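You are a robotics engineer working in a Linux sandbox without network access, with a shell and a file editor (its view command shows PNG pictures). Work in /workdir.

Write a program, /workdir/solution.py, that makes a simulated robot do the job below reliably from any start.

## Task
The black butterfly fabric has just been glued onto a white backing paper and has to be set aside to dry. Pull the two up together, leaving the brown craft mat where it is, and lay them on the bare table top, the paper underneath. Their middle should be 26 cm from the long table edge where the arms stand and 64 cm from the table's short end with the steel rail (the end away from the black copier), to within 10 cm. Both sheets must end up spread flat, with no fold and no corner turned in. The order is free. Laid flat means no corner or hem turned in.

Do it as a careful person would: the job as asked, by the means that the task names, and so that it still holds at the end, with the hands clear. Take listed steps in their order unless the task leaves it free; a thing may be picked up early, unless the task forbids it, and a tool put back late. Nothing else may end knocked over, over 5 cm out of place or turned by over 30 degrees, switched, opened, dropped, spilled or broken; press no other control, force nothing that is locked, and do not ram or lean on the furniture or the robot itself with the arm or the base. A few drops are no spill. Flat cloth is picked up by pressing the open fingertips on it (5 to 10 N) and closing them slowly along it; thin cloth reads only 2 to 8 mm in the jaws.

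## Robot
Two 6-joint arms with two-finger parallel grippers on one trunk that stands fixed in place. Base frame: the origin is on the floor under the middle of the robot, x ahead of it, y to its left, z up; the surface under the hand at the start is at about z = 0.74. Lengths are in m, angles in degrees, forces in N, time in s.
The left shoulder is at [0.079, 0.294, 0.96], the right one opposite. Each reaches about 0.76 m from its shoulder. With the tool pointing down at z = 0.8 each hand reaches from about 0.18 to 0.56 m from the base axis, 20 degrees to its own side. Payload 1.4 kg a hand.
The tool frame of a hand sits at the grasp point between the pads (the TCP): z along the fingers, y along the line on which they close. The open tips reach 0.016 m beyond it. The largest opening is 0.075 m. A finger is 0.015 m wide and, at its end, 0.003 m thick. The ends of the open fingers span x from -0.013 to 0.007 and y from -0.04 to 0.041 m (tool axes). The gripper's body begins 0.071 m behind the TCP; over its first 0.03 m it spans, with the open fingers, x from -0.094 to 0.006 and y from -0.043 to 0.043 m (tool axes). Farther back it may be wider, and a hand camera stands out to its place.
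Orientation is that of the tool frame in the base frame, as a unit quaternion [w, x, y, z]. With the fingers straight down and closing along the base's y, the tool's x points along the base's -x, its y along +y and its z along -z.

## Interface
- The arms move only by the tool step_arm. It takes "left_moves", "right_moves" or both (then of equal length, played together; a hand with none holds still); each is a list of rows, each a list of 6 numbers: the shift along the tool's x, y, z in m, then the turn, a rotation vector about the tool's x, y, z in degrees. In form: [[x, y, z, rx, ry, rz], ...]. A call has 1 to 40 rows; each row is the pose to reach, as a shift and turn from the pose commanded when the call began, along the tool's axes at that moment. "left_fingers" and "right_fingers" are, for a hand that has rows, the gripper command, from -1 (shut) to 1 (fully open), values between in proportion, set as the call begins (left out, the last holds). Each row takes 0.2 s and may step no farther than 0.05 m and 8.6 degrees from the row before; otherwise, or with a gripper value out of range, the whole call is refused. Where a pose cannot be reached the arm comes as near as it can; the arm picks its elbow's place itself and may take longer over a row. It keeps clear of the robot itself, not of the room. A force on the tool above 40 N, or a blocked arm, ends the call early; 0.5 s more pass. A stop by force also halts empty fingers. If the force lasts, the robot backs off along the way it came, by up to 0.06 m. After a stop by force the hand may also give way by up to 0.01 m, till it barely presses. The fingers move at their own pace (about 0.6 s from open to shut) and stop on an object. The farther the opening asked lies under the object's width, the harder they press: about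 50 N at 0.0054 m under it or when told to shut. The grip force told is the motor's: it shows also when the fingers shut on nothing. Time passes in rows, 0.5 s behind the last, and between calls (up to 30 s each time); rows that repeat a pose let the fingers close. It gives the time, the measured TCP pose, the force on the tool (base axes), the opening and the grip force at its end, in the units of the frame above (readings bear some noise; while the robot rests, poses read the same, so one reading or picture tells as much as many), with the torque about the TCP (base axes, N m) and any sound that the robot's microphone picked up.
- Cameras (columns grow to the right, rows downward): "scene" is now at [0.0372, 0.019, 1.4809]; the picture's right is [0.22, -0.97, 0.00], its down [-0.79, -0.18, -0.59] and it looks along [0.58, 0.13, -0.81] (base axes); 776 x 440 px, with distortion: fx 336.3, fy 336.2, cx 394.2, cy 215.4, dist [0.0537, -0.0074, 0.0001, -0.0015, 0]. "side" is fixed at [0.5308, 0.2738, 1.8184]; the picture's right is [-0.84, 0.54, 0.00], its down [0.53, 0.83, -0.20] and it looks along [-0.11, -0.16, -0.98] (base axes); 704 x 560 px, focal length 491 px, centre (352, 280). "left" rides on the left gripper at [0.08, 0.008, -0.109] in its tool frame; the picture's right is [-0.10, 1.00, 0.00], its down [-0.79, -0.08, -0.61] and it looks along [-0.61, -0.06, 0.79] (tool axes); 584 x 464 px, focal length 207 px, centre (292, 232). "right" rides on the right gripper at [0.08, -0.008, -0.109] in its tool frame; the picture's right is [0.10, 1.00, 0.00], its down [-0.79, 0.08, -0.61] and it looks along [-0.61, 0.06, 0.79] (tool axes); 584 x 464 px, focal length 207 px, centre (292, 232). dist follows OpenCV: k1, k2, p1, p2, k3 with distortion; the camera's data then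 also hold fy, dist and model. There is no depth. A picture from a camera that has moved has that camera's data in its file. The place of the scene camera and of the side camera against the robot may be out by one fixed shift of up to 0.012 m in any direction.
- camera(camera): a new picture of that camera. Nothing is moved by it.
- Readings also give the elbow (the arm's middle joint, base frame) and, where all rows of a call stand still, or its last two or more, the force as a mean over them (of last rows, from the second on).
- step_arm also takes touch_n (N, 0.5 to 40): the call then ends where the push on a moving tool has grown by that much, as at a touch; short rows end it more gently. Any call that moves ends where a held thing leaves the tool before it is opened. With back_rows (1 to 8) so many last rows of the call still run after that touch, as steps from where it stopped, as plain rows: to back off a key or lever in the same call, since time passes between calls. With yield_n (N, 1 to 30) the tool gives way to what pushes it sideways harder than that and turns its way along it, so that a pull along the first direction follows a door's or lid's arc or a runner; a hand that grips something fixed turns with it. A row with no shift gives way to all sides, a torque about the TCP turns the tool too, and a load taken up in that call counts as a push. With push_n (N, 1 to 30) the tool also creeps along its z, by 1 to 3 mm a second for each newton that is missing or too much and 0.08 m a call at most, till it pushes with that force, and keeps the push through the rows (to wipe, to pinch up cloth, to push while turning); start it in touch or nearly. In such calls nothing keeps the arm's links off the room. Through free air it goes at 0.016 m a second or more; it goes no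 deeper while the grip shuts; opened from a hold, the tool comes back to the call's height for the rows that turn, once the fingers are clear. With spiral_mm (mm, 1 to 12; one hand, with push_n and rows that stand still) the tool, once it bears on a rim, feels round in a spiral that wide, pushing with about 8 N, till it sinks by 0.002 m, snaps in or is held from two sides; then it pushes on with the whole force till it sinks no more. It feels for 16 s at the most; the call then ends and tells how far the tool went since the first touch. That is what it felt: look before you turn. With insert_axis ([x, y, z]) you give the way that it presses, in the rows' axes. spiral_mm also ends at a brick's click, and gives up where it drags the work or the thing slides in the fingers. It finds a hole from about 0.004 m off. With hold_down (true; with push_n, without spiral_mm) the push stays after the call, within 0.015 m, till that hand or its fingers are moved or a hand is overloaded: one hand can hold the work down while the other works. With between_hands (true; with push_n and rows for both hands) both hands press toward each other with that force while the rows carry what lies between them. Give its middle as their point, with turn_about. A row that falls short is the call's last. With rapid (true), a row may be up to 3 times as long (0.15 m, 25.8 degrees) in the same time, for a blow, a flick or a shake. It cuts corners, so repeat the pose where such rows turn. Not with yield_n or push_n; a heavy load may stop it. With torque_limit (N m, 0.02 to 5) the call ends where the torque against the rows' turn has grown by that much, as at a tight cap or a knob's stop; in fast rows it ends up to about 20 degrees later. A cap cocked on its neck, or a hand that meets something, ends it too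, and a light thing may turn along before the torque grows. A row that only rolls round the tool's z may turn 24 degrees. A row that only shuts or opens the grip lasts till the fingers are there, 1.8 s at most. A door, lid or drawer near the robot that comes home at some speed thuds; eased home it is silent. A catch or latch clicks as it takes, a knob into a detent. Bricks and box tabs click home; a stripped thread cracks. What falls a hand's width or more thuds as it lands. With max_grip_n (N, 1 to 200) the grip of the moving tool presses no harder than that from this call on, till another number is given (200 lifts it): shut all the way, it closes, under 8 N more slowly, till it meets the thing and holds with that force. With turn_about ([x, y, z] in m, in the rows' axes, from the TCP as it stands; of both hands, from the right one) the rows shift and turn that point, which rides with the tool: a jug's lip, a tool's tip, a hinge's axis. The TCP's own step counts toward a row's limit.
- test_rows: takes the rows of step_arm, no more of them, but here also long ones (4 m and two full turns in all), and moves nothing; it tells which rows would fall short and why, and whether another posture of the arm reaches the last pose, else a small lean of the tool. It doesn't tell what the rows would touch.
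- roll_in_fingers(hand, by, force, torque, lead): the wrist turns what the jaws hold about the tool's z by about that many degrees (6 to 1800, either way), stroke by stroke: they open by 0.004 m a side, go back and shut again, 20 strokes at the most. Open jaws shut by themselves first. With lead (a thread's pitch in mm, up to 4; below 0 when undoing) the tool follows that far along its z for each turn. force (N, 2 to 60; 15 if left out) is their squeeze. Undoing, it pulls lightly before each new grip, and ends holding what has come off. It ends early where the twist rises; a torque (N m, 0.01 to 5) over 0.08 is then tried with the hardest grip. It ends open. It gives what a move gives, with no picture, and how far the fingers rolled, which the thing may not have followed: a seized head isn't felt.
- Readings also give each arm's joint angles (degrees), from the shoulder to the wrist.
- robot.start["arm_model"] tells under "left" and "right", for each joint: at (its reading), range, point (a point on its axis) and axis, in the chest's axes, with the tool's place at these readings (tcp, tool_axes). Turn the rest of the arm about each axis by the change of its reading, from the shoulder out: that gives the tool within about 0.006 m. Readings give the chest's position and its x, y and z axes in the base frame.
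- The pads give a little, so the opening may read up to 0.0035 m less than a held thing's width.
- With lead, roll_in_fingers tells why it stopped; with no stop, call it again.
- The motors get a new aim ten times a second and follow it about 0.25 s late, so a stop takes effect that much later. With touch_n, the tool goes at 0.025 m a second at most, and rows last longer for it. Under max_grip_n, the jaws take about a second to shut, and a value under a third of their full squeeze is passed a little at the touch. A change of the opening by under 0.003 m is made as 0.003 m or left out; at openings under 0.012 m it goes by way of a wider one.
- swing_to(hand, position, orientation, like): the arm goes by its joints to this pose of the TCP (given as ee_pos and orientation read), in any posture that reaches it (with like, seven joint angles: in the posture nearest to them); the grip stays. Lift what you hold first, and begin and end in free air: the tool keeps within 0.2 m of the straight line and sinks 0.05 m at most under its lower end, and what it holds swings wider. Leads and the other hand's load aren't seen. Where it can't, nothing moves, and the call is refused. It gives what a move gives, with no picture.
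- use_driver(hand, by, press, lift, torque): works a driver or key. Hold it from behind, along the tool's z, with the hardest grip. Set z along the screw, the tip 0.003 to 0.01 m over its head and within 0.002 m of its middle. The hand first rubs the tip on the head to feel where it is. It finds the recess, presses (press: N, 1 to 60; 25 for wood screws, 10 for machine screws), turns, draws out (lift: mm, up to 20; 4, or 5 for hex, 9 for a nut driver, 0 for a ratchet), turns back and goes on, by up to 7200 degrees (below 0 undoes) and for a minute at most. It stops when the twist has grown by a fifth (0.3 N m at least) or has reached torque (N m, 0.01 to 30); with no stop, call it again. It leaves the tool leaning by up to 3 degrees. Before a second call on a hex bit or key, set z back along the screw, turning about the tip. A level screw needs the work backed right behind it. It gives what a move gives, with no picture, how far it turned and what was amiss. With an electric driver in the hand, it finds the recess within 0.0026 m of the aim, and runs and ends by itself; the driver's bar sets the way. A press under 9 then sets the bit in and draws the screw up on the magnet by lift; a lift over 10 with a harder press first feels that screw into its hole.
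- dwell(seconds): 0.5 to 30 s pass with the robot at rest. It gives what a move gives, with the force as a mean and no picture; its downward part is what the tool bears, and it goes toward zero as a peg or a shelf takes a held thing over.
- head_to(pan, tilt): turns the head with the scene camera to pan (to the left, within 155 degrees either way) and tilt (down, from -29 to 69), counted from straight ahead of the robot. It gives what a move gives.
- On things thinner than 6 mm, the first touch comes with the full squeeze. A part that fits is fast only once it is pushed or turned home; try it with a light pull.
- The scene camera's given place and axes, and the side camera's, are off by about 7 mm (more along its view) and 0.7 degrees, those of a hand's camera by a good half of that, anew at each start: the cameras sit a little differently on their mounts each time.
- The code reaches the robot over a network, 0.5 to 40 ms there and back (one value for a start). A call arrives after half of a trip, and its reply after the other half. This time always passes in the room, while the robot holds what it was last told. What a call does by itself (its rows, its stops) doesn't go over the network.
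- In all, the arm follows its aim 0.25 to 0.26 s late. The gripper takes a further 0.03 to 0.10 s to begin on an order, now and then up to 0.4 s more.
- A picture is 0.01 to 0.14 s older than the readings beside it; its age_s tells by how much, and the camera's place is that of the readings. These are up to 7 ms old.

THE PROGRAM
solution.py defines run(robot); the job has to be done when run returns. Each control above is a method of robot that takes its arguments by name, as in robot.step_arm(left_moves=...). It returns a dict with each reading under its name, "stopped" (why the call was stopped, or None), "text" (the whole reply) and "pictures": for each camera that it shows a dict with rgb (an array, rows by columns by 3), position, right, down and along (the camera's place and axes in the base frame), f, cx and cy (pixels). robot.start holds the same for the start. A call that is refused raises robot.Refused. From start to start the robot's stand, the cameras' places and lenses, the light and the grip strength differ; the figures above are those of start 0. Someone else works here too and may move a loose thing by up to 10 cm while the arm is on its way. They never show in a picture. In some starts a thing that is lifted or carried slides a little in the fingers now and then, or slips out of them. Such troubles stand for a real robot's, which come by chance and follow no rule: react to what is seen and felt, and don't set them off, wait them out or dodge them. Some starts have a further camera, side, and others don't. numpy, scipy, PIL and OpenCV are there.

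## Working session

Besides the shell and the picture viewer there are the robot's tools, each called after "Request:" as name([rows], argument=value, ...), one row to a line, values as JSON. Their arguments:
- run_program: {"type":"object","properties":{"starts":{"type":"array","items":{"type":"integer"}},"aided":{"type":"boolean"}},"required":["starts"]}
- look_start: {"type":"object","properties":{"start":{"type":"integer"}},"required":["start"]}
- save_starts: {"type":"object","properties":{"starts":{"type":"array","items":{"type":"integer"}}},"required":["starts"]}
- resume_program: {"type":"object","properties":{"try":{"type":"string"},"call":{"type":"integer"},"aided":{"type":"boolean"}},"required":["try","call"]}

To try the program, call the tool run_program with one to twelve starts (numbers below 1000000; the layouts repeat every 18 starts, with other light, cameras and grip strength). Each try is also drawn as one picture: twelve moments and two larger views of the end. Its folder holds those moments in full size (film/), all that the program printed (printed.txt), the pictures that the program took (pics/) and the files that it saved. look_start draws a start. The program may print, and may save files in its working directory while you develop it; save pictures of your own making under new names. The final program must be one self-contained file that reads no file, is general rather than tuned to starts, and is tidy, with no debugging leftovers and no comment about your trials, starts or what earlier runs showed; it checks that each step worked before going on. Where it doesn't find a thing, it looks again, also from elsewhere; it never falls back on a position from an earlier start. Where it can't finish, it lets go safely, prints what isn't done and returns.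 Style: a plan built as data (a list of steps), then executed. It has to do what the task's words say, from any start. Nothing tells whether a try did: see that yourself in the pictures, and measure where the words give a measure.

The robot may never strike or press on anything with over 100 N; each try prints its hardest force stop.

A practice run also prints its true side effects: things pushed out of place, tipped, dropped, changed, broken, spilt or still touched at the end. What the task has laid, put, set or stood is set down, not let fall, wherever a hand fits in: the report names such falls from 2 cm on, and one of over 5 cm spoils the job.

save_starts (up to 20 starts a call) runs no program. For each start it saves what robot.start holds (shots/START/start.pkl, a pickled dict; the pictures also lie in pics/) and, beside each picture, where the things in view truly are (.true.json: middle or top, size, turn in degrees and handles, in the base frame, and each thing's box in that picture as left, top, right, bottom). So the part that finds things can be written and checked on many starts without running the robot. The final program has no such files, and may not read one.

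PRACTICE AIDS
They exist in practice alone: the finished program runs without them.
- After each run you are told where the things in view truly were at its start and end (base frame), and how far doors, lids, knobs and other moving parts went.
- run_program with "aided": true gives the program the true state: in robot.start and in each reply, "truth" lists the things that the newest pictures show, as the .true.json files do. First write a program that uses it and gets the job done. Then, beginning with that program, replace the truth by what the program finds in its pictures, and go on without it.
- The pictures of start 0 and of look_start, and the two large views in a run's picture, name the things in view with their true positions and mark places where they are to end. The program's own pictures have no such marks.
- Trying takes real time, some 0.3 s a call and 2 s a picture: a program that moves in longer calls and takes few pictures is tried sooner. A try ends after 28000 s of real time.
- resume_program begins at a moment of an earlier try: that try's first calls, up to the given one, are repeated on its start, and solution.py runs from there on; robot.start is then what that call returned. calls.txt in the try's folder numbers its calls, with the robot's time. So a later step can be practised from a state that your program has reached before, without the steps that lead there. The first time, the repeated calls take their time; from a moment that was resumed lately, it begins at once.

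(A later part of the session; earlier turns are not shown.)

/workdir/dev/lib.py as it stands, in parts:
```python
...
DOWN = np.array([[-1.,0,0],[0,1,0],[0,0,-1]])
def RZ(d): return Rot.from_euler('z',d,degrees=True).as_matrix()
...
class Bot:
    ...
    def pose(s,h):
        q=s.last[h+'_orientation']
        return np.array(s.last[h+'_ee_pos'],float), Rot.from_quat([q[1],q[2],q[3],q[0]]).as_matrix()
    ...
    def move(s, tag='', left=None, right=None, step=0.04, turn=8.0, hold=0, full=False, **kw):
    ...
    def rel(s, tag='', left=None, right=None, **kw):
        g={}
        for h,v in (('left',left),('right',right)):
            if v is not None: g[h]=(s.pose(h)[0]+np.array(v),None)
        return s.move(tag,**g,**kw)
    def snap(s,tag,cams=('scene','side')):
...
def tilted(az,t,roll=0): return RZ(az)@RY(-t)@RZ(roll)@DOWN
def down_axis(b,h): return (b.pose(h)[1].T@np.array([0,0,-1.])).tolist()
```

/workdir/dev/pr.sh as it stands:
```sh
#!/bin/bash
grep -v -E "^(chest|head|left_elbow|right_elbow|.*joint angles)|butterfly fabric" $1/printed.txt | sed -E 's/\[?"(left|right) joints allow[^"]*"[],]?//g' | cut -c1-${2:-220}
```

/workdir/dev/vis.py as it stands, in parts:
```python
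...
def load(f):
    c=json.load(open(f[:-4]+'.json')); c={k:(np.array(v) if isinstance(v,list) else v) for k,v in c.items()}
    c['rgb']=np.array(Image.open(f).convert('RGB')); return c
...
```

View /tmp/m.png

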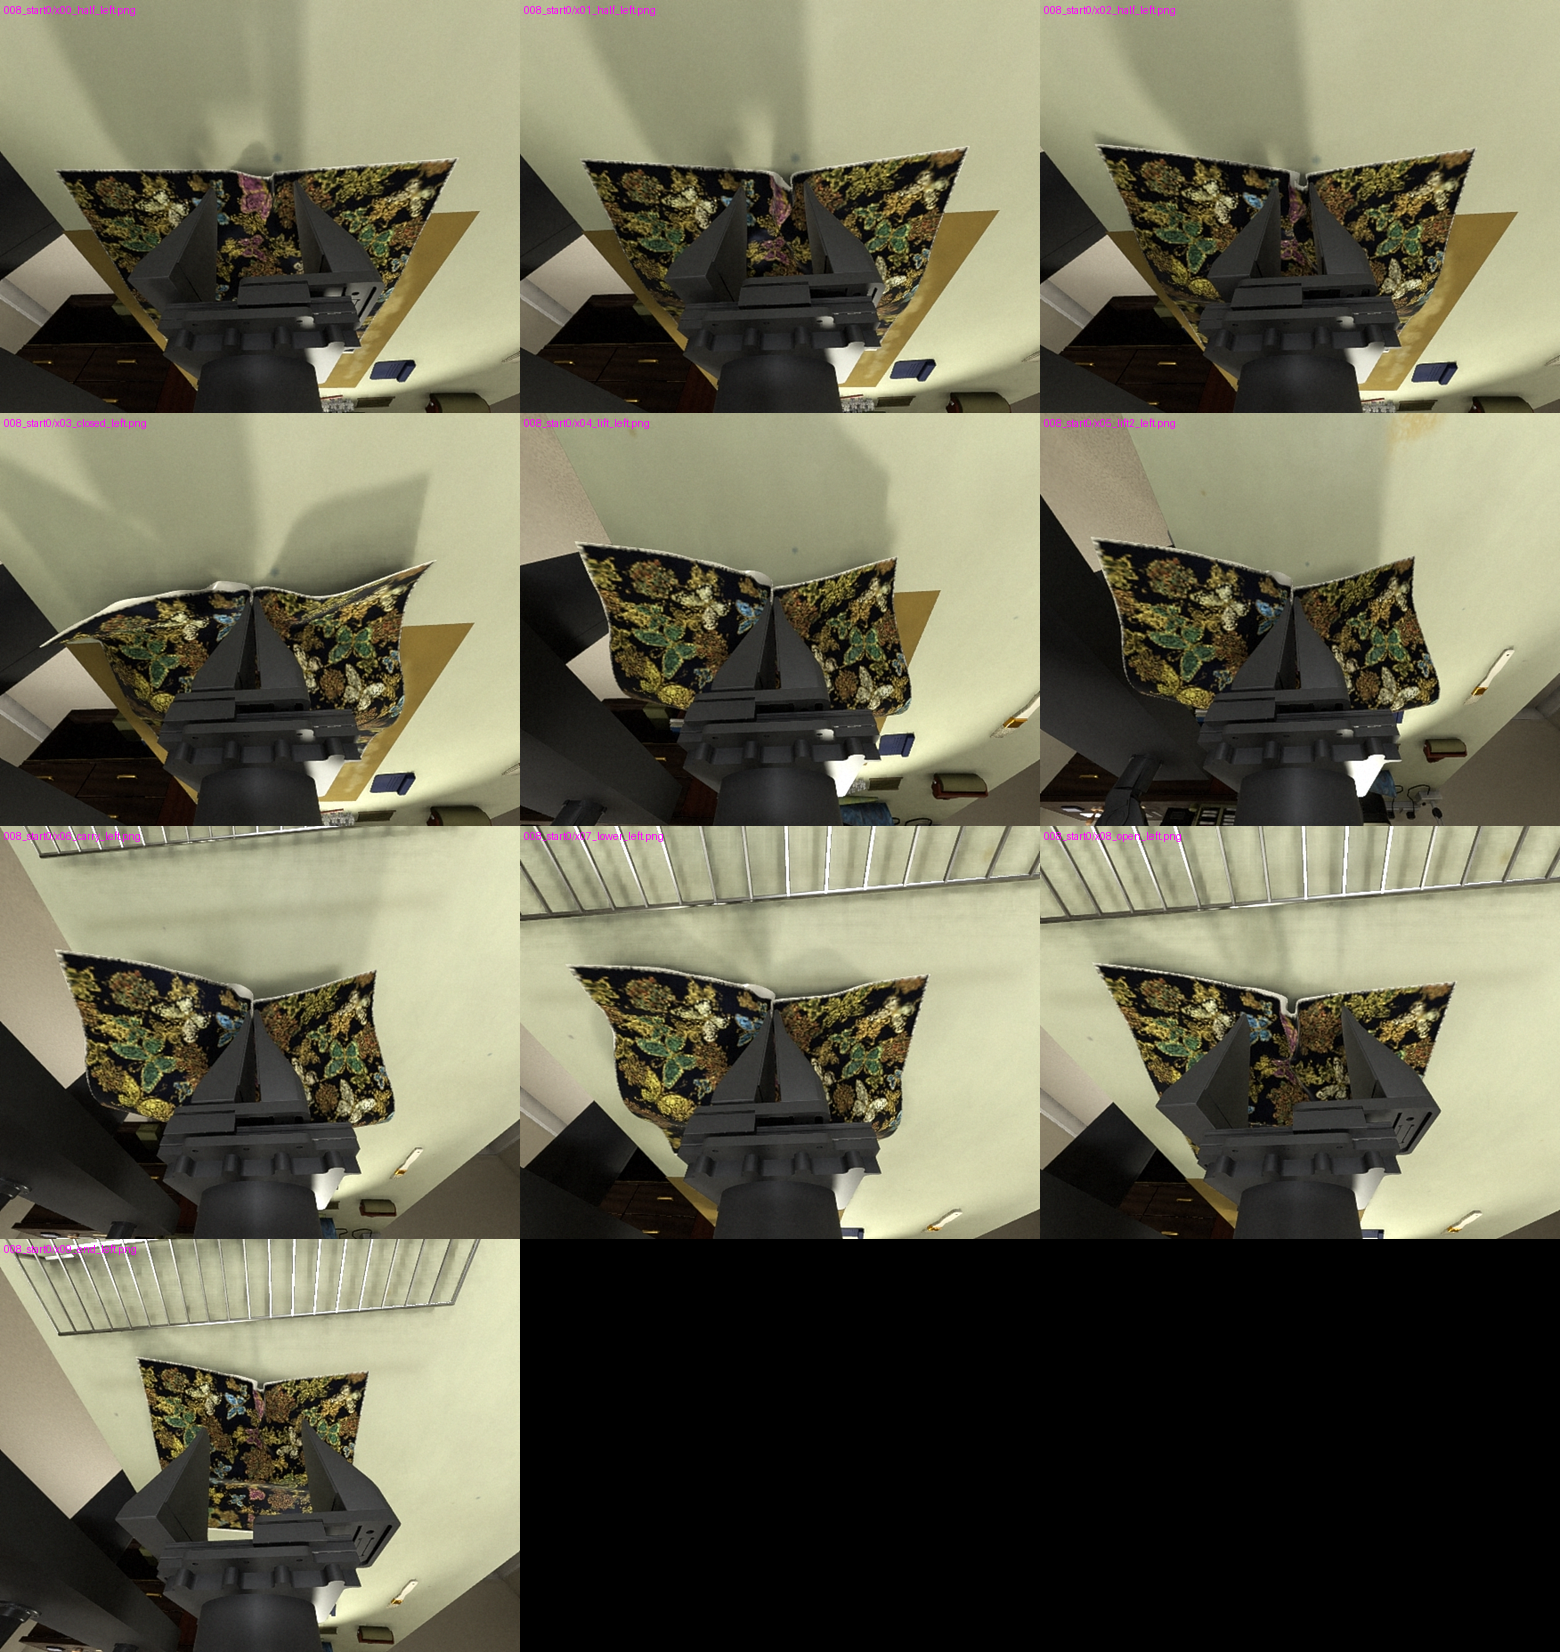

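```bash
cd /workdir; python3 -c "
import pickle
for i in range(18):
    s=pickle.load(open(f'shots/{i}/start.pkl','rb')); print(i,s['left_ee_pos'],s['right_ee_pos'],s['head pan, tilt'],s['chest position'],list(s['pictures']))
"; cat shots/0/pics/000_scene.true.json | head -60; dev/pr.sh runs/005_start0 | head -60; dev/pr.sh runs/007_start0 | tail -32
```

```text
0 [0.3462, 0.1913, 0.9511] [0.308, -0.1279, 0.9508] [12.9, 53.8] [0.0001, -0.0001, 0.9599] ['scene', 'right', 'left', 'side']
1 [0.3102, 0.1216, 0.9507] [0.2963, -0.1532, 0.9965] [-13.2, 59.5] [-0.0, 0.0001, 0.9599] ['scene', 'right', 'left', 'side']
2 [0.3117, 0.1158, 0.9754] [0.3587, -0.1635, 0.9508] [0.1, 55.3] [-0.0, 0.0001, 0.9601] ['scene', 'right', 'left', 'side']
3 [0.3076, 0.1282, 1.0031] [0.3219, -0.0856, 0.951] [-2.2, 62.9] [0.0002, -0.0001, 0.9603] ['scene', 'right', 'left', 'side']
4 [0.2518, 0.1014, 1.0069] [0.2883, -0.1674, 0.9927] [-5.1, 63.1] [0.0, 0.0001, 0.9601] ['scene', 'right', 'left', 'side']
5 [0.3406, 0.1983, 0.9508] [0.3048, -0.1282, 0.9718] [13.1, 59.9] [-0.0, -0.0, 0.96] ['scene', 'right', 'left', 'side']
6 [0.3368, 0.2046, 0.9501] [0.2664, -0.0712, 1.0103] [-7.8, 59.0] [0.0001, 0.0, 0.9599] ['scene', 'right', 'left', 'side']
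7 [0.3201, 0.0916, 0.9512] [0.3478, -0.1849, 0.9504] [9.8, 58.5] [-0.0, -0.0001, 0.96] ['scene', 'right', 'left', 'side']
8 [0.3539, 0.1766, 0.951] [0.3601, -0.1622, 0.9505] [11.7, 52.7] [0.0002, 0.0002, 0.9601] ['scene', 'right', 'left', 'side']
9 [0.3606, 0.1568, 0.9505] [0.2626, -0.0698, 1.0093] [10.2, 65.5] [-0.0001, -0.0002, 0.96] ['scene', 'right', 'left', 'side']
10 [0.2533, 0.0993, 1.0145] [0.3516, -0.1774, 0.9506] [5.9, 65.0] [0.0, 0.0, 0.9601] ['scene', 'right', 'left', 'side']
11 [0.2933, 0.1588, 0.9791] [0.2604, -0.0792, 0.9844] [8.7, 61.0] [-0.0001, 0.0001, 0.96] ['scene', 'right', 'left', 'side']
12 [0.3566, 0.1711, 0.9509] [0.3597, -0.1598, 0.9507] [-0.1, 53.8] [0.0001, 0.0001, 0.9601] ['scene', 'right', 'left', 'side']
13 [0.2542, 0.096, 1.0042] [0.3344, -0.2075, 0.9504] [-8.9, 59.9] [-0.0, -0.0001, 0.9602] ['scene', 'right', 'left', 'side']
14 [0.3113, 0.1171, 0.9941] [0.3017, -0.1413, 1.0066] [7.5, 62.1] [-0.0, 0.0, 0.96] ['scene', 'right', 'left', 'side']
15 [0.308, 0.1261, 0.9507] [0.3196, -0.0926, 0.9509] [17.6, 63.9] [0.0001, -0.0001, 0.96] ['scene', 'right', 'left', 'side']
16 [0.3629, 0.1574, 0.9509] [0.3452, -0.1933, 0.9739] [1.8, 57.7] [0.0, -0.0, 0.96] ['scene', 'right', 'left', 'side']
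17 [0.3087, 0.1294, 0.9509] [0.3207, -0.0929, 0.9509] [-0.3, 49.4] [-0.0, -0.0, 0.9601] ['scene', 'right', 'left', 'side']
{"time_s": 0.0, "things": [{"name": "backing paper", "centre": [0.41, -0.216, 0.74], "corners": [[0.253, -0.39, 0.74], [0.567, -0.39, 0.74], [0.567, -0.042, 0.74], [0.253, -0.042, 0.74]], "top_z": 0.74, "own_corners": [[0.567, -0.042, 0.74], [0.253, -0.042, 0.74], [0.253, -0.39, 0.74], [0.567, -0.39, 0.74]], "lies_open": 1.0, "box": [446, 230, 630, 399]}, {"name": "craft table gluing end", "top": [0.51, 0.26, 0.74], "size": [0.46, 0.38], "yaw": 180.0}, {"name": "butterfly fabric", "centre": [0.41, -0.213, 0.741], "corners": [[0.253, -0.384, 0.741], [0.567, -0.384, 0.741], [0.567, -0.042, 0.741], [0.253, -0.042, 0.741]], "top_z": 0.741, "own_corners": [[0.567, -0.042, 0.741], [0.253, -0.042, 0.741], [0.253, -0.384, 0.741], [0.567, -0.384, 0.741]], "lies_open": 1.0, "box": [446, 230, 626, 398]}, {"name": "craft mat", "centre": [0.438, -0.205, 0.74], "corners": [[0.253, -0.458, 0.74], [0.631, -0.452, 0.74], [0.623, 0.048, 0.74], [0.245, 0.042, 0.74]], "top_z": 0.74, "own_corners": [[0.623, 0.048, 0.74], [0.245, 0.042, 0.74], [0.253, -0.458, 0.74], [0.631, -0.452, 0.74]], "lies_open": 1.0, "box": [406, 207, 670, 409]}]}## above t=3.5 stop=None
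     left p=[0.3996, -0.067, 0.8228] z=[0.235, -0.251, -0.939] y=[0.728, 0.686, -0.002] F=[-7.5, 8.4, 0.6] w=0.0 g=35.2
     right p=[0.4082, -0.4239, 0.822] z=[-0.0, -0.006, -1.0] y=[0.004, 1.0, -0.006] F=[-7.7, 2.9, 0.3] w=0.0 g=38.4  
## above t=4.6 stop=None
     left p=[0.4038, -0.0793, 0.7732] z=[0.242, -0.262, -0.934] y=[0.734, 0.679, -0.001] F=[-0.5, -0.1, 1.2] w=0.0 g=35.7
     right p=[0.4151, -0.4276, 0.771] z=[0.012, -0.01, -1.0] y=[0.002, 1.0, -0.01] F=[1.3, 0.6, 0.8] w=0.0 g=39.1  
    T above backing paper [0.41, -0.216, 0.74] [[0.567, -0.042, 0.74], [0.253, -0.042, 0.74], [0.253, -0.39, 0.74], [0.567, -0.39, 0.74]] top 0.74 open 1.0
    T above craft mat [0.438, -0.205, 0.74] [[0.623, 0.048, 0.74], [0.245, 0.042, 0.74], [0.253, -0.458, 0.74], [0.631, -0.452, 0.74]] top 0.74 open 1.0
## pushR t=7.9 stop=None
     left p=[0.4036, -0.0793, 0.7729] z=[0.242, -0.262, -0.934] y=[0.734, 0.679, -0.001] F=[-0.4, 1.0, 1.3] w=0.0 g=35.8
     right p=[0.4147, -0.4274, 0.7553] z=[0.012, -0.01, -1.0] y=[0.0, 1.0, -0.01] F=[-3.5, 1.5, 11.2] w=0.0 g=39.2 
## pushL t=10.6 stop=None
     left p=[0.4049, -0.0811, 0.7612] z=[0.248, -0.263, -0.933] y=[0.733, 0.681, 0.003] F=[-0.7, 2.1, 5.2] w=0.0 g=35.2
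     right p=[0.4148, -0.4273, 0.7551] z=[0.01, -0.01, -1.0] y=[0.0, 1.0, -0.01] F=[-3.5, 2.2, 10.6] w=0.0 g=38.5 
    T pressed backing paper [0.411, -0.217, 0.74] [[0.568, -0.043, 0.74], [0.254, -0.042, 0.74], [0.253, -0.39, 0.74], [0.567, -0.391, 0.74]] top 0.741 open 1.0
    T pressed craft mat [0.439, -0.206, 0.74] [[0.624, 0.047, 0.74], [0.246, 0.042, 0.74], [0.253, -0.458, 0.74], [0.631, -0.453, 0.74]] top 0.74 open 1.0
## slide t=12.5 stop=None
     left p=[0.4135, -0.0726, 0.7608] z=[0.288, -0.36, -0.887] y=[0.747, 0.665, -0.027] F=[3.5, -8.0, 5.7] w=0.0 g=35.3
     right p=[0.4149, -0.4269, 0.7551] z=[0.01, -0.008, -1.0] y=[-0.002, 1.0, -0.008] F=[-2.4, 2.0, 12.8] w=0.0 g=38.3 
    T slid1 backing paper [0.414, -0.214, 0.74] [[0.575, -0.044, 0.74], [0.262, -0.036, 0.74], [0.253, -0.384, 0.74], [0.567, -0.391, 0.74]] top 0.741 open 1.0
    T slid1 craft mat [0.442, -0.205, 0.74] [[0.631, 0.044, 0.74], [0.253, 0.045, 0.74], [0.253, -0.455, 0.74], [0.631, -0.456, 0.74]] top 0.74 open 1.0
## slide t=15.6 stop=None
     left p=[0.4453, 0.038, 0.7591] z=[0.327, -0.368, -0.871] y=[0.748, 0.663, 0.001] F=[1.3, -5.0, 5.4] w=0.0 g=34.8
     right p=[0.4149, -0.4269, 0.7551] z=[0.008, -0.008, -1.0] y=[0.0, 1.0, -0.008] F=[-2.7, 0.5, 11.8] w=0.0 g=38.3 
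    T slid2 backing paper [0.433, -0.104, 0.74] [[0.611, 0.049, 0.74], [0.299, 0.089, 0.74], [0.255, -0.256, 0.74], [0.567, -0.296, 0.74]] top 0.741 open 1.0
    T slid2 craft mat [0.442, -0.205, 0.74] [[0.632, 0.044, 0.74], [0.254, 0.045, 0.74], [0.253, -0.455, 0.74], [0.631, -0.456, 0.74]] top 0.74 open 1.0
## up t=17.1 stop=None
     left p=[0.4179, 0.0668, 0.7786] z=[0.21, -0.244, -0.947] y=[0.733, 0.68, -0.013] F=[0.3, -0.7, -3.5] w=0.0 g=35.1
     right p=[0.4148, -0.427, 0.7551] z=[0.008, -0.008, -1.0] y=[0.0, 1.0, -0.008] F=[-4.1, 1.6, 14.6] w=0.0 g=38.0 
    T up backing paper [0.424, -0.079, 0.74] [[0.587, 0.089, 0.74], [0.273, 0.1, 0.74], [0.261, -0.248, 0.74], [0.575, -0.258, 0.74]] top 0.74 open 1.0
    T up craft mat [0.44, -0.205, 0.74] [[0.626, 0.046, 0.74], [0.248, 0.043, 0.74], [0.253, -0.457, 0.74], [0.631, -0.454, 0.74]] top 0.74 open 1.0
## start t=24.0 stop=None
     left p=[0.4287, 0.0739, 0.7558] z=[-0.008, 0.011, -1.0] y=[1.0, -0.001, -0.008] F=[-1.9, 2.3, 10.3] M=[-0.08, 0.37, -0.02] w=0.075 g=0.3
     right p=[0.4149, -0.4271, 0.7551] z=[0.008, -0.008, -1.0] y=[0.0, 1.0, -0.008] F=[-3.1, 0.8, 11.6] M=[0.04, 0.06, -0.01] w=0.0 g=38.5 
## tip1.0 t=25.1 stop=None
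     left p=[0.4286, 0.0736, 0.7553] z=[-0.018, 0.016, -1.0] y=[1.0, -0.001, -0.018] F=[-3.6, 2.3, 11.3] M=[-0.05, 0.41, -0.02] w=0.075 g=0.0
     right p=[0.4149, -0.4271, 0.7551] z=[0.008, -0.008, -1.0] y=[0.0, 1.0, -0.008] F=[-3.5, 0.4, 12.3] M=[0.05, 0.0, 0.01] w=0.0 g=38.2 
## tip1.0 t=26.2 stop=None
     left p=[0.4294, 0.0748, 0.7549] z=[-0.031, 0.023, -0.999] y=[1.0, 0.0, -0.031] F=[-4.2, 2.9, 11.2] M=[-0.02, 0.3, -0.02] w=0.075 g=0.1
     right p=[0.4149, -0.4271, 0.7551] z=[0.008, -0.008, -1.0] y=[0.0, 1.0, -0.008] F=[-2.6, 1.0, 12.4] M=[0.02, -0.01, 0.0] w=0.0 g=38.0 
## tip1.0 t=27.4 stop=None
     left p=[0.4308, 0.0744, 0.7545] z=[-0.04, 0.031, -0.999] y=[0.999, -0.001, -0.04] F=[-1.5, -0.3, 10.6] M=[0.03, -0.2, -0.07] w=0.0748 g=0.1
     right p=[0.4149, -0.4271, 0.755] z=[0.008, -0.008, -1.0] y=[0.0, 1.0, -0.008] F=[-2.0, 1.6, 12.1] M=[0.07, 0.03, 0.01] w=0.0 g=38.1 
## tip1.0 t=28.5 stop=None
     left p=[0.4316, 0.0745, 0.7545] z=[-0.045, 0.034, -0.998] y=[0.999, 0.002, -0.045] F=[-5.2, 2.1, 10.6] M=[0.06, -0.38, 0.03] w=0.0747 g=0.2
     right p=[0.415, -0.4271, 0.755] z=[0.008, -0.008, -1.0] y=[0.0, 1.0, -0.008] F=[-3.1, 1.9, 12.2] M=[0.06, 0.01, -0.03] w=0.0 g=39.0 
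## tip1.0 t=29.6 stop=None
     left p=[0.4329, 0.074, 0.7547] z=[-0.052, 0.038, -0.998] y=[0.999, 0.002, -0.052] F=[-4.2, 1.6, 12.1] M=[0.08, -0.44, -0.02] w=0.0747 g=0.0
     right p=[0.415, -0.4271, 0.755] z=[0.008, -0.008, -1.0] y=[0.0, 1.0, -0.008] F=[-3.6, 1.4, 12.7] M=[-0.03, 0.01, 0.03] w=0.0 g=38.4 
## tip-1.0 t=30.7 stop=None
     left p=[0.433, 0.0738, 0.7545] z=[-0.05, 0.041, -0.998] y=[0.999, 0.005, -0.049] F=[-2.1, -0.7, 11.7] M=[-0.04, -0.46, -0.03] w=0.0746 g=0.1
     right p=[0.415, -0.4271, 0.755] z=[0.008, -0.01, -1.0] y=[0.0, 1.0, -0.01] F=[-3.7, 1.1, 13.4] M=[0.03, 0.04, -0.01] w=0.0 g=39.0 
## tip-1.0 t=31.8 stop=None
     left p=[0.4326, 0.0735, 0.7542] z=[-0.035, 0.035, -0.999] y=[0.999, 0.001, -0.035] F=[1.7, -1.1, 14.0] M=[0.05, 0.34, 0.09] w=0.0748 g=0.1
     right p=[0.415, -0.4271, 0.755] z=[0.008, -0.008, -1.0] y=[0.0, 1.0, -0.008] F=[-3.5, 1.3, 13.4] M=[0.01, -0.03, 0.02] w=0.0 g=38.2 
## tip-1.0 t=32.9 stop=None
     left p=[0.4326, 0.0735, 0.7544] z=[-0.027, 0.03, -0.999] y=[1.0, 0.003, -0.027] F=[2.1, -1.8, 14.0] M=[0.1, 0.56, 0.04] w=0.0749 g=0.1
     right p=[0.415, -0.4271, 0.755] z=[0.008, -0.008, -1.0] y=[0.0, 1.0, -0.008] F=[-2.8, 1.0, 12.7] M=[0.05, -0.05, -0.03] w=0.0 g=38.5 
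## tip0 t=34.7 stop=None
     left p=[0.4328, 0.0736, 0.7542] z=[-0.038, 0.03, -0.999] y=[0.999, -0.002, -0.038] F=[-3.6, 2.7, 12.9] M=[-0.01, -0.09, 0.02] w=0.0749 g=0.0
     right p=[0.4149, -0.4271, 0.755] z=[0.008, -0.01, -1.0] y=[0.0, 1.0, -0.01] F=[-2.8, 0.7, 11.7] M=[0.04, 0.07, 0.0] w=0.0 g=38.6 
```

```bash
cd /workdir; dev/pr.sh runs/006_start0 | grep -v "right p" | head -50;  dev/pr.sh runs/008_start0 | grep -v "right p" | tail -42
```

```text
## above t=18.9 stop=None
     left p=[0.4363, 0.0717, 0.8132] z=[0.033, -0.018, -0.999] y=[0.999, 0.003, 0.032] F=[-1.0, 0.9, 1.2] w=0.0749 g=0.0
## above t=20.0 stop=None
     left p=[0.4326, 0.0721, 0.7737] z=[0.006, 0.003, -1.0] y=[1.0, -0.0, 0.006] F=[-0.7, 1.0, 1.1] w=0.0749 g=0.1
## above t=20.9 stop=None
     left p=[0.4285, 0.074, 0.7629] z=[-0.006, 0.008, -1.0] y=[1.0, -0.003, -0.006] F=[-3.5, 4.5, 1.7] w=0.0749 g=0.0
    T above backing paper [0.424, -0.079, 0.74] [[0.587, 0.089, 0.74], [0.273, 0.1, 0.74], [0.261, -0.248, 0.74], [0.575, -0.258, 0.74]] top 0.74 open 1.0
    T above craft mat [0.44, -0.205, 0.74] [[0.626, 0.046, 0.74], [0.248, 0.043, 0.74], [0.253, -0.457, 0.74], [0.631, -0.454, 0.74]] top 0.74 open 1.0
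## push t=24.0 stop=None
     left p=[0.4287, 0.074, 0.7558] z=[-0.01, 0.01, -1.0] y=[1.0, -0.001, -0.01] F=[-3.0, 2.6, 11.0] w=0.075 g=0.1
## close0.6 t=25.1 stop=None
     left p=[0.4261, 0.0743, 0.7552] z=[-0.018, 0.016, -1.0] y=[1.0, -0.001, -0.018] F=[-3.2, 1.9, 11.0] w=0.0601 g=0.3
## close0.2 t=30.9 stop=None
     left p=[0.4245, 0.0752, 0.7549] z=[-0.023, 0.023, -0.999] y=[1.0, -0.003, -0.023] F=[-0.9, 0.7, 12.7] w=0.0452 g=0.4
    T half backing paper [0.428, -0.079, 0.74] [[0.597, 0.083, 0.74], [0.284, 0.105, 0.74], [0.26, -0.242, 0.74], [0.573, -0.263, 0.74]] top 0.74 open 1.0
    T half craft mat [0.44, -0.205, 0.74] [[0.626, 0.046, 0.74], [0.248, 0.043, 0.74], [0.253, -0.457, 0.74], [0.631, -0.454, 0.74]] top 0.74 open 1.0
## close-0.2 t=32.4 stop=None
     left p=[0.4231, 0.0753, 0.7545] z=[-0.025, 0.028, -0.999] y=[1.0, -0.005, -0.026] F=[-2.1, 0.0, 12.8] w=0.0292 g=2.1
## close-0.6 t=34.0 stop=None
     left p=[0.4237, 0.0753, 0.7544] z=[-0.02, 0.037, -0.999] y=[1.0, -0.005, -0.02] F=[-1.6, -0.5, 13.4] w=0.0152 g=0.4
## close-1 t=39.7 stop=None
     left p=[0.4238, 0.0753, 0.7543] z=[-0.017, 0.037, -0.999] y=[1.0, -0.005, -0.017] F=[-1.5, -0.8, 14.1] w=0.0008 g=3.7
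    T closed backing paper [0.439, -0.08, 0.74] [[0.618, 0.071, 0.74], [0.307, 0.113, 0.74], [0.26, -0.231, 0.74], [0.571, -0.274, 0.74]] top 0.741 open 1.0
    T closed craft mat [0.44, -0.205, 0.74] [[0.626, 0.046, 0.74], [0.248, 0.043, 0.74], [0.253, -0.457, 0.74], [0.631, -0.454, 0.74]] top 0.74 open 1.0
## lift t=42.1 stop=stopped in row 5 (left hand): the held thing left the tool; the commanded pose is now the measured one
     left p=[0.4221, 0.0775, 0.7852] z=[-0.018, 0.03, -0.999] y=[1.0, -0.005, -0.018] F=[0.1, -0.2, -0.3] w=0.0001 g=0.1
    T lift backing paper [0.439, -0.08, 0.74] [[0.618, 0.071, 0.74], [0.307, 0.113, 0.74], [0.26, -0.231, 0.74], [0.571, -0.274, 0.74]] top 0.74 open 1.0
    T lift craft mat [0.44, -0.205, 0.74] [[0.626, 0.046, 0.74], [0.248, 0.043, 0.74], [0.253, -0.457, 0.74], [0.631, -0.454, 0.74]] top 0.74 open 1.0
## lift t=44.9 stop=None
     left p=[0.4383, 0.1212, 0.9117] z=[-0.017, 0.014, -1.0] y=[1.0, 0.0, -0.017] F=[-4.6, 2.0, -2.9] w=0.0001 g=0.0
    T lift2 backing paper [0.439, -0.08, 0.74] [[0.618, 0.071, 0.74], [0.307, 0.113, 0.74], [0.26, -0.231, 0.74], [0.571, -0.274, 0.74]] top 0.74 open 1.0
    T lift2 craft mat [0.44, -0.205, 0.74] [[0.626, 0.046, 0.74], [0.248, 0.043, 0.74], [0.253, -0.457, 0.74], [0.631, -0.454, 0.74]] top 0.74 open 1.0
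## carry t=48.7 stop=None
     left p=[0.489, 0.3577, 0.8675] z=[0.011, -0.008, -1.0] y=[1.0, 0.0, 0.011] F=[-6.1, -1.1, -0.8] w=0.0001 g=0.1
    T carry backing paper [0.439, -0.08, 0.74] [[0.618, 0.071, 0.74], [0.307, 0.113, 0.74], [0.26, -0.231, 0.74], [0.571, -0.274, 0.74]] top 0.74 open 1.0
    T carry craft mat [0.44, -0.205, 0.74] [[0.626, 0.046, 0.74], [0.248, 0.043, 0.74], [0.253, -0.457, 0.74], [0.631, -0.454, 0.74]] top 0.74 open 1.0
## lower t=51.5 stop=None
     left p=[0.5028, 0.408, 0.7665] z=[0.006, -0.006, -1.0] y=[1.0, 0.003, 0.006] F=[-4.5, -1.9, 2.0] w=0.0001 g=0.1
    T lower backing paper [0.439, -0.08, 0.74] [[0.618, 0.071, 0.74], [0.307, 0.113, 0.74], [0.26, -0.231, 0.74], [0.571, -0.274, 0.74]] top 0.74 open 1.0
    T lower craft mat [0.44, -0.205, 0.74] [[0.626, 0.046, 0.74], [0.248, 0.043, 0.74], [0.253, -0.457, 0.74], [0.631, -0.454, 0.74]] top 0.74 open 1.0
## open t=53.6 stop=None
     left p=[0.5039, 0.4082, 0.7663] z=[0.008, -0.006, -1.0] y=[1.0, 0.003, 0.008] F=[-2.3, -1.3, 1.8] w=0.075 g=0.0
    T open backing paper [0.439, -0.08, 0.74] [[0.618, 0.071, 0.74], [0.307, 0.113, 0.74], [0.26, -0.231, 0.74], [0.571, -0.274, 0.74]] top 0.74 open 1.0
    T open craft mat [0.44, -0.205, 0.74] [[0.626, 0.046, 0.74], [0.248, 0.043, 0.74], [0.253, -0.457, 0.74], [0.631, -0.454, 0.74]] top 0.74 open 1.0
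## up t=55.1 stop=None
     left p=[0.5009, 0.4079, 0.8553] z=[-0.011, -0.009, -1.0] y=[1.0, 0.003, -0.011] F=[3.4, -0.2, -2.4] w=0.075 g=0.0
    T end backing paper [0.439, -0.08, 0.74] [[0.618, 0.071, 0.74], [0.307, 0.113, 0.74], [0.26, -0.231, 0.74], [0.571, -0.274, 0.74]] top 0.74 open 1.0
    T end craft mat [0.44, -0.205, 0.74] [[0.626, 0.046, 0.74], [0.248, 0.043, 0.74], [0.253, -0.457, 0.74], [0.631, -0.454, 0.74]] top 0.74 open 1.0
## start t=34.7 stop=None
     left p=[0.433, 0.0737, 0.7542] z=[-0.038, 0.03, -0.999] y=[0.999, -0.002, -0.038] F=[-2.9, 2.2, 13.0] M=[-0.02, -0.06, 0.0] w=0.0749 g=0.0
## close0.7 t=36.0 stop=None
     left p=[0.4335, 0.0737, 0.7545] z=[-0.034, 0.031, -0.999] y=[0.999, -0.001, -0.034] F=[-2.1, 1.2, 12.9] M=[-0.01, 0.09, -0.02] w=0.0627 g=1.4
    T half backing paper [0.43, -0.076, 0.743] [[0.584, 0.095, 0.74], [0.282, 0.103, 0.74], [0.269, -0.245, 0.74], [0.583, -0.252, 0.74]] top 0.758 open 1.0
    T half craft mat [0.44, -0.205, 0.74] [[0.626, 0.046, 0.74], [0.248, 0.043, 0.74], [0.253, -0.457, 0.74], [0.631, -0.454, 0.74]] top 0.74 open 1.0
## close0.3 t=38.0 stop=None
     left p=[0.4344, 0.0732, 0.7543] z=[-0.035, 0.03, -0.999] y=[0.999, -0.005, -0.035] F=[-4.0, 1.9, 13.4] M=[-0.05, 0.02, -0.01] w=0.0471 g=2.9
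    T half backing paper [0.433, -0.069, 0.746] [[0.575, 0.103, 0.74], [0.294, 0.111, 0.74], [0.272, -0.235, 0.74], [0.586, -0.243, 0.74]] top 0.772 open 0.97
    T half craft mat [0.44, -0.205, 0.74] [[0.627, 0.046, 0.74], [0.249, 0.043, 0.74], [0.253, -0.457, 0.74], [0.631, -0.454, 0.74]] top 0.74 open 1.0
## close-0.3 t=39.4 stop=stopped in row 1 (left hand): the held thing left the tool; the commanded pose is now the measured one
     left p=[0.434, 0.0749, 0.7579] z=[-0.035, 0.044, -0.998] y=[0.999, -0.008, -0.036] F=[0.8, -0.7, 1.0] M=[0.09, 0.06, 0.01] w=0.0245 g=0.1
    T half backing paper [0.424, -0.062, 0.747] [[0.567, 0.105, 0.74], [0.299, 0.124, 0.745], [0.257, -0.22, 0.74], [0.57, -0.241, 0.74]] top 0.777 open 0.96
    T half craft mat [0.44, -0.205, 0.74] [[0.626, 0.046, 0.74], [0.248, 0.043, 0.74], [0.253, -0.457, 0.74], [0.631, -0.454, 0.74]] top 0.74 open 1.0
## close t=41.9 stop=None
     left p=[0.4348, 0.0742, 0.7591] z=[-0.028, 0.043, -0.999] y=[1.0, -0.008, -0.028] F=[1.4, -1.3, 1.6] M=[0.01, 0.0, -0.04] w=0.0022 g=50.1
    T closed backing paper [0.43, -0.058, 0.751] [[0.548, 0.111, 0.764], [0.315, 0.085, 0.796], [0.275, -0.225, 0.74], [0.589, -0.222, 0.74]] top 0.796 open 0.9
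    T closed craft mat [0.44, -0.205, 0.74] [[0.627, 0.046, 0.74], [0.249, 0.043, 0.74], [0.253, -0.457, 0.74], [0.631, -0.454, 0.74]] top 0.74 open 1.0
## lift t=43.8 stop=None
     left p=[0.4321, 0.0764, 0.835] z=[-0.052, 0.047, -0.998] y=[0.999, -0.006, -0.052] F=[0.1, -0.4, -2.7] M=[0.01, -0.11, 0.01] w=0.0021 g=50.5
    T lift backing paper [0.417, -0.041, 0.798] [[0.546, 0.099, 0.774], [0.317, 0.134, 0.835], [0.245, -0.16, 0.74], [0.556, -0.203, 0.74]] top 0.857 open 0.8
    T lift craft mat [0.44, -0.205, 0.74] [[0.626, 0.046, 0.74], [0.248, 0.043, 0.74], [0.253, -0.457, 0.74], [0.631, -0.454, 0.74]] top 0.74 open 1.0
## lift t=46.0 stop=None
     left p=[0.4395, 0.1178, 0.9207] z=[-0.027, 0.03, -0.999] y=[1.0, -0.005, -0.027] F=[9.3, -6.0, 2.2] M=[-0.03, 0.12, -0.05] w=0.0021 g=50.0
    T lift2 backing paper [0.428, 0.028, 0.87] [[0.552, 0.14, 0.859], [0.325, 0.179, 0.921], [0.268, -0.005, 0.745], [0.579, -0.043, 0.746]] top 0.944 open 0.45
    T lift2 craft mat [0.44, -0.205, 0.74] [[0.626, 0.046, 0.74], [0.248, 0.043, 0.74], [0.253, -0.457, 0.74], [0.631, -0.454, 0.74]] top 0.74 open 1.0
## carry t=49.1 stop=None
     left p=[0.4903, 0.3597, 0.8682] z=[-0.017, 0.031, -0.999] y=[1.0, -0.008, -0.017] F=[0.7, -1.3, -0.1] M=[-0.03, 0.06, 0.02] w=0.0021 g=50.3
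    T carry backing paper [0.474, 0.251, 0.826] [[0.6, 0.379, 0.808], [0.374, 0.419, 0.869], [0.305, 0.157, 0.74], [0.616, 0.112, 0.74]] top 0.893 open 0.7
    T carry craft mat [0.44, -0.205, 0.74] [[0.626, 0.046, 0.74], [0.248, 0.043, 0.74], [0.253, -0.457, 0.74], [0.631, -0.454, 0.74]] top 0.74 open 1.0
## lower t=51.6 stop=None
     left p=[0.5033, 0.4091, 0.7681] z=[-0.021, 0.041, -0.999] y=[1.0, -0.008, -0.021] F=[-4.8, -0.1, 2.2] M=[-0.02, 0.05, 0.06] w=0.0021 g=50.1
    T lower backing paper [0.482, 0.277, 0.754] [[0.62, 0.432, 0.74], [0.384, 0.461, 0.778], [0.304, 0.136, 0.74], [0.615, 0.091, 0.74]] top 0.794 open 0.91
    T lower craft mat [0.44, -0.205, 0.74] [[0.626, 0.046, 0.74], [0.248, 0.043, 0.74], [0.253, -0.457, 0.74], [0.631, -0.454, 0.74]] top 0.74 open 1.0
## open t=53.7 stop=None
     left p=[0.5042, 0.4101, 0.7676] z=[-0.02, 0.045, -0.999] y=[1.0, -0.009, -0.02] F=[-5.7, -0.1, 1.3] M=[-0.01, 0.03, -0.01] w=0.0749 g=0.0
    T open backing paper [0.479, 0.268, 0.747] [[0.628, 0.428, 0.74], [0.364, 0.459, 0.756], [0.304, 0.119, 0.74], [0.616, 0.082, 0.74]] top 0.777 open 0.96
    T open craft mat [0.44, -0.205, 0.74] [[0.626, 0.046, 0.74], [0.248, 0.043, 0.74], [0.253, -0.457, 0.74], [0.631, -0.454, 0.74]] top 0.74 open 1.0
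## up t=55.3 stop=None
     left p=[0.5019, 0.4091, 0.8573] z=[-0.035, 0.044, -0.998] y=[0.999, -0.009, -0.036] F=[-0.3, 0.0, -3.0] M=[-0.01, -0.05, 0.03] w=0.0749 g=0.1
    T end backing paper [0.479, 0.268, 0.747] [[0.628, 0.428, 0.74], [0.364, 0.459, 0.756], [0.304, 0.119, 0.74], [0.616, 0.082, 0.74]] top 0.777 open 0.96
    T end craft mat [0.44, -0.205, 0.74] [[0.626, 0.046, 0.74], [0.248, 0.043, 0.74], [0.253, -0.457, 0.74], [0.631, -0.454, 0.74]] top 0.74 open 1.0
```

```bash
cd /workdir; cat > dev/e10.py <<'EOF'
def truth(b,name='backing paper'):
    rep=b.r.camera(camera='side')
    th=[t for t in rep['truth'] if t['name']==name][0]
    return np.array(th['own_corners']),th
def cmd(w): return w/0.0375-1
def run(robot):
    b=Bot(robot)
    x=robot.start['left_ee_pos'][0]
    V={0.3076:0,0.3368:1,0.3606:2,0.3566:3}
    v=V[min(V,key=lambda k:abs(k-x))]
    print('variant',v)
    robot.head_to(pan=0,tilt=58)
    RL=tilted(-47,20)
    b.move('above',left=([0.41,-0.075,0.80],RL),right=([0.41,-0.425,0.80],DOWN),left_fingers=-1,right_fingers=-1)
    b.move('above',left=([0.41,-0.075,0.768],RL),right=([0.41,-0.425,0.766],DOWN),hold=1)
    b.rel('pushR',right=[0,0,0],hold=8,push_n=10,hold_down=True)
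    b.rel('pushL',left=[0,0,0],hold=6,push_n=3,insert_axis=down_axis(b,'left'))
    b.rel('slide',left=[0.03,0.19,0],step=0.015,push_n=3,insert_axis=down_axis(b,'left'))
    b.rel('up',left=[0,0,0.07],right=[0,0,0.12])
    b.snap('slid',('side',))
    C,_=truth(b)
    mid=(C[0]+C[1])/2; e=(C[0]-C[1])/np.linalg.norm(C[0]-C[1]); n=np.array([-e[1],e[0],0])
    R=RZ(np.degrees(np.arctan2(e[1],e[0]))-90)@DOWN
    P=mid-n*(0.05 if v==3 else 0.02)
    b.move('above',left=([P[0],P[1],0.79],R),left_fingers=1)
    b.move('above',left=([P[0],P[1],0.765],R),hold=1)
    b.rel('push',left=[0,0,0],hold=7,push_n=10)
    b.rel('level',left=[0,0,0],hold=6,push_n=10,yield_n=2)
    b.snap('level',('left',))
    if v==3:
        for w in (0.069,0.063,0.055):
            b.rel(f'close{w}',left=[0,0,0],hold=2,push_n=10,yield_n=5,left_fingers=cmd(w))
            b.snap('hump',('left','side'))
            b.rel('up',left=[0,0,0.055])
            b.snap('rest',('left','side'))
            b.rel('down',left=[0,0,0.765-b.pose('left')[0][2]],left_fingers=1,hold=1)
            b.rel('push',left=[0,0,0],hold=7,push_n=10)
            b.rel('level',left=[0,0,0],hold=4,push_n=10,yield_n=2)
            b.snap('again',('left',))
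        b.rel('up',left=[0,0,0.08])
        b.snap('end',('left','side'))
        return
    w0=[0.075,0.042,0.026][v]
    if v:
        b.rel('up',left=[0,0,0.045])
        b.rel('down',left=[0,0,0.765-b.pose('left')[0][2]],left_fingers=cmd(w0),hold=2)
        b.rel('push',left=[0,0,0],hold=7,push_n=10)
        b.rel('level',left=[0,0,0],hold=4,push_n=10,yield_n=2)
    for w in [[0.063,0.047,0.026],[0.032,0.018],[0.018]][v]:
        b.rel(f'close{w}',left=[0,0,0],hold=1,push_n=10,yield_n=5,left_fingers=cmd(w))
        b.snap('half',('left',))
    b.rel('close',left=[0,0,0],hold=3,left_fingers=-1)
    b.snap('closed',('left','side'))
    p,R=b.pose('left')
    b.move('lift',left=(p+[0,0.04,0.12],R),step=0.025)
    b.snap('lift',('left','side','right'))
    b.move('lower',left=(np.r_[p[:2]+[0.0,0.12],0.765],R),step=0.025,hold=1)
    b.rel('push',left=[0,0,0],hold=7,push_n=10)
    b.snap('lower',('left',))
    for w in [[0.02,0.04,0.06,0.075],[0.02,0.04,0.06],[0.02,0.045]][v]:
        b.rel(f'open{w}',left=[0,0,0],hold=2,push_n=10,yield_n=3,left_fingers=cmd(w))
        b.snap('open',('left',))
    p,R=b.pose('left')
    b.rel('up',left=[0,0,0.08])
    b.snap('spread',('left','side','right'))
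    b.move('over',left=([p[0],p[1],0.775],R),left_fingers=-1,hold=2)
    b.rel('push',left=[0,0,0],hold=10,push_n=10)
    b.snap('pressed',('left',))
    b.rel('up',left=[0,0,0.10])
    b.snap('end',('left','side','right'))
EOF
cat dev/lib.py dev/e10.py > solution.py; python3 -c "import solution"
```

```text
(no output)
```

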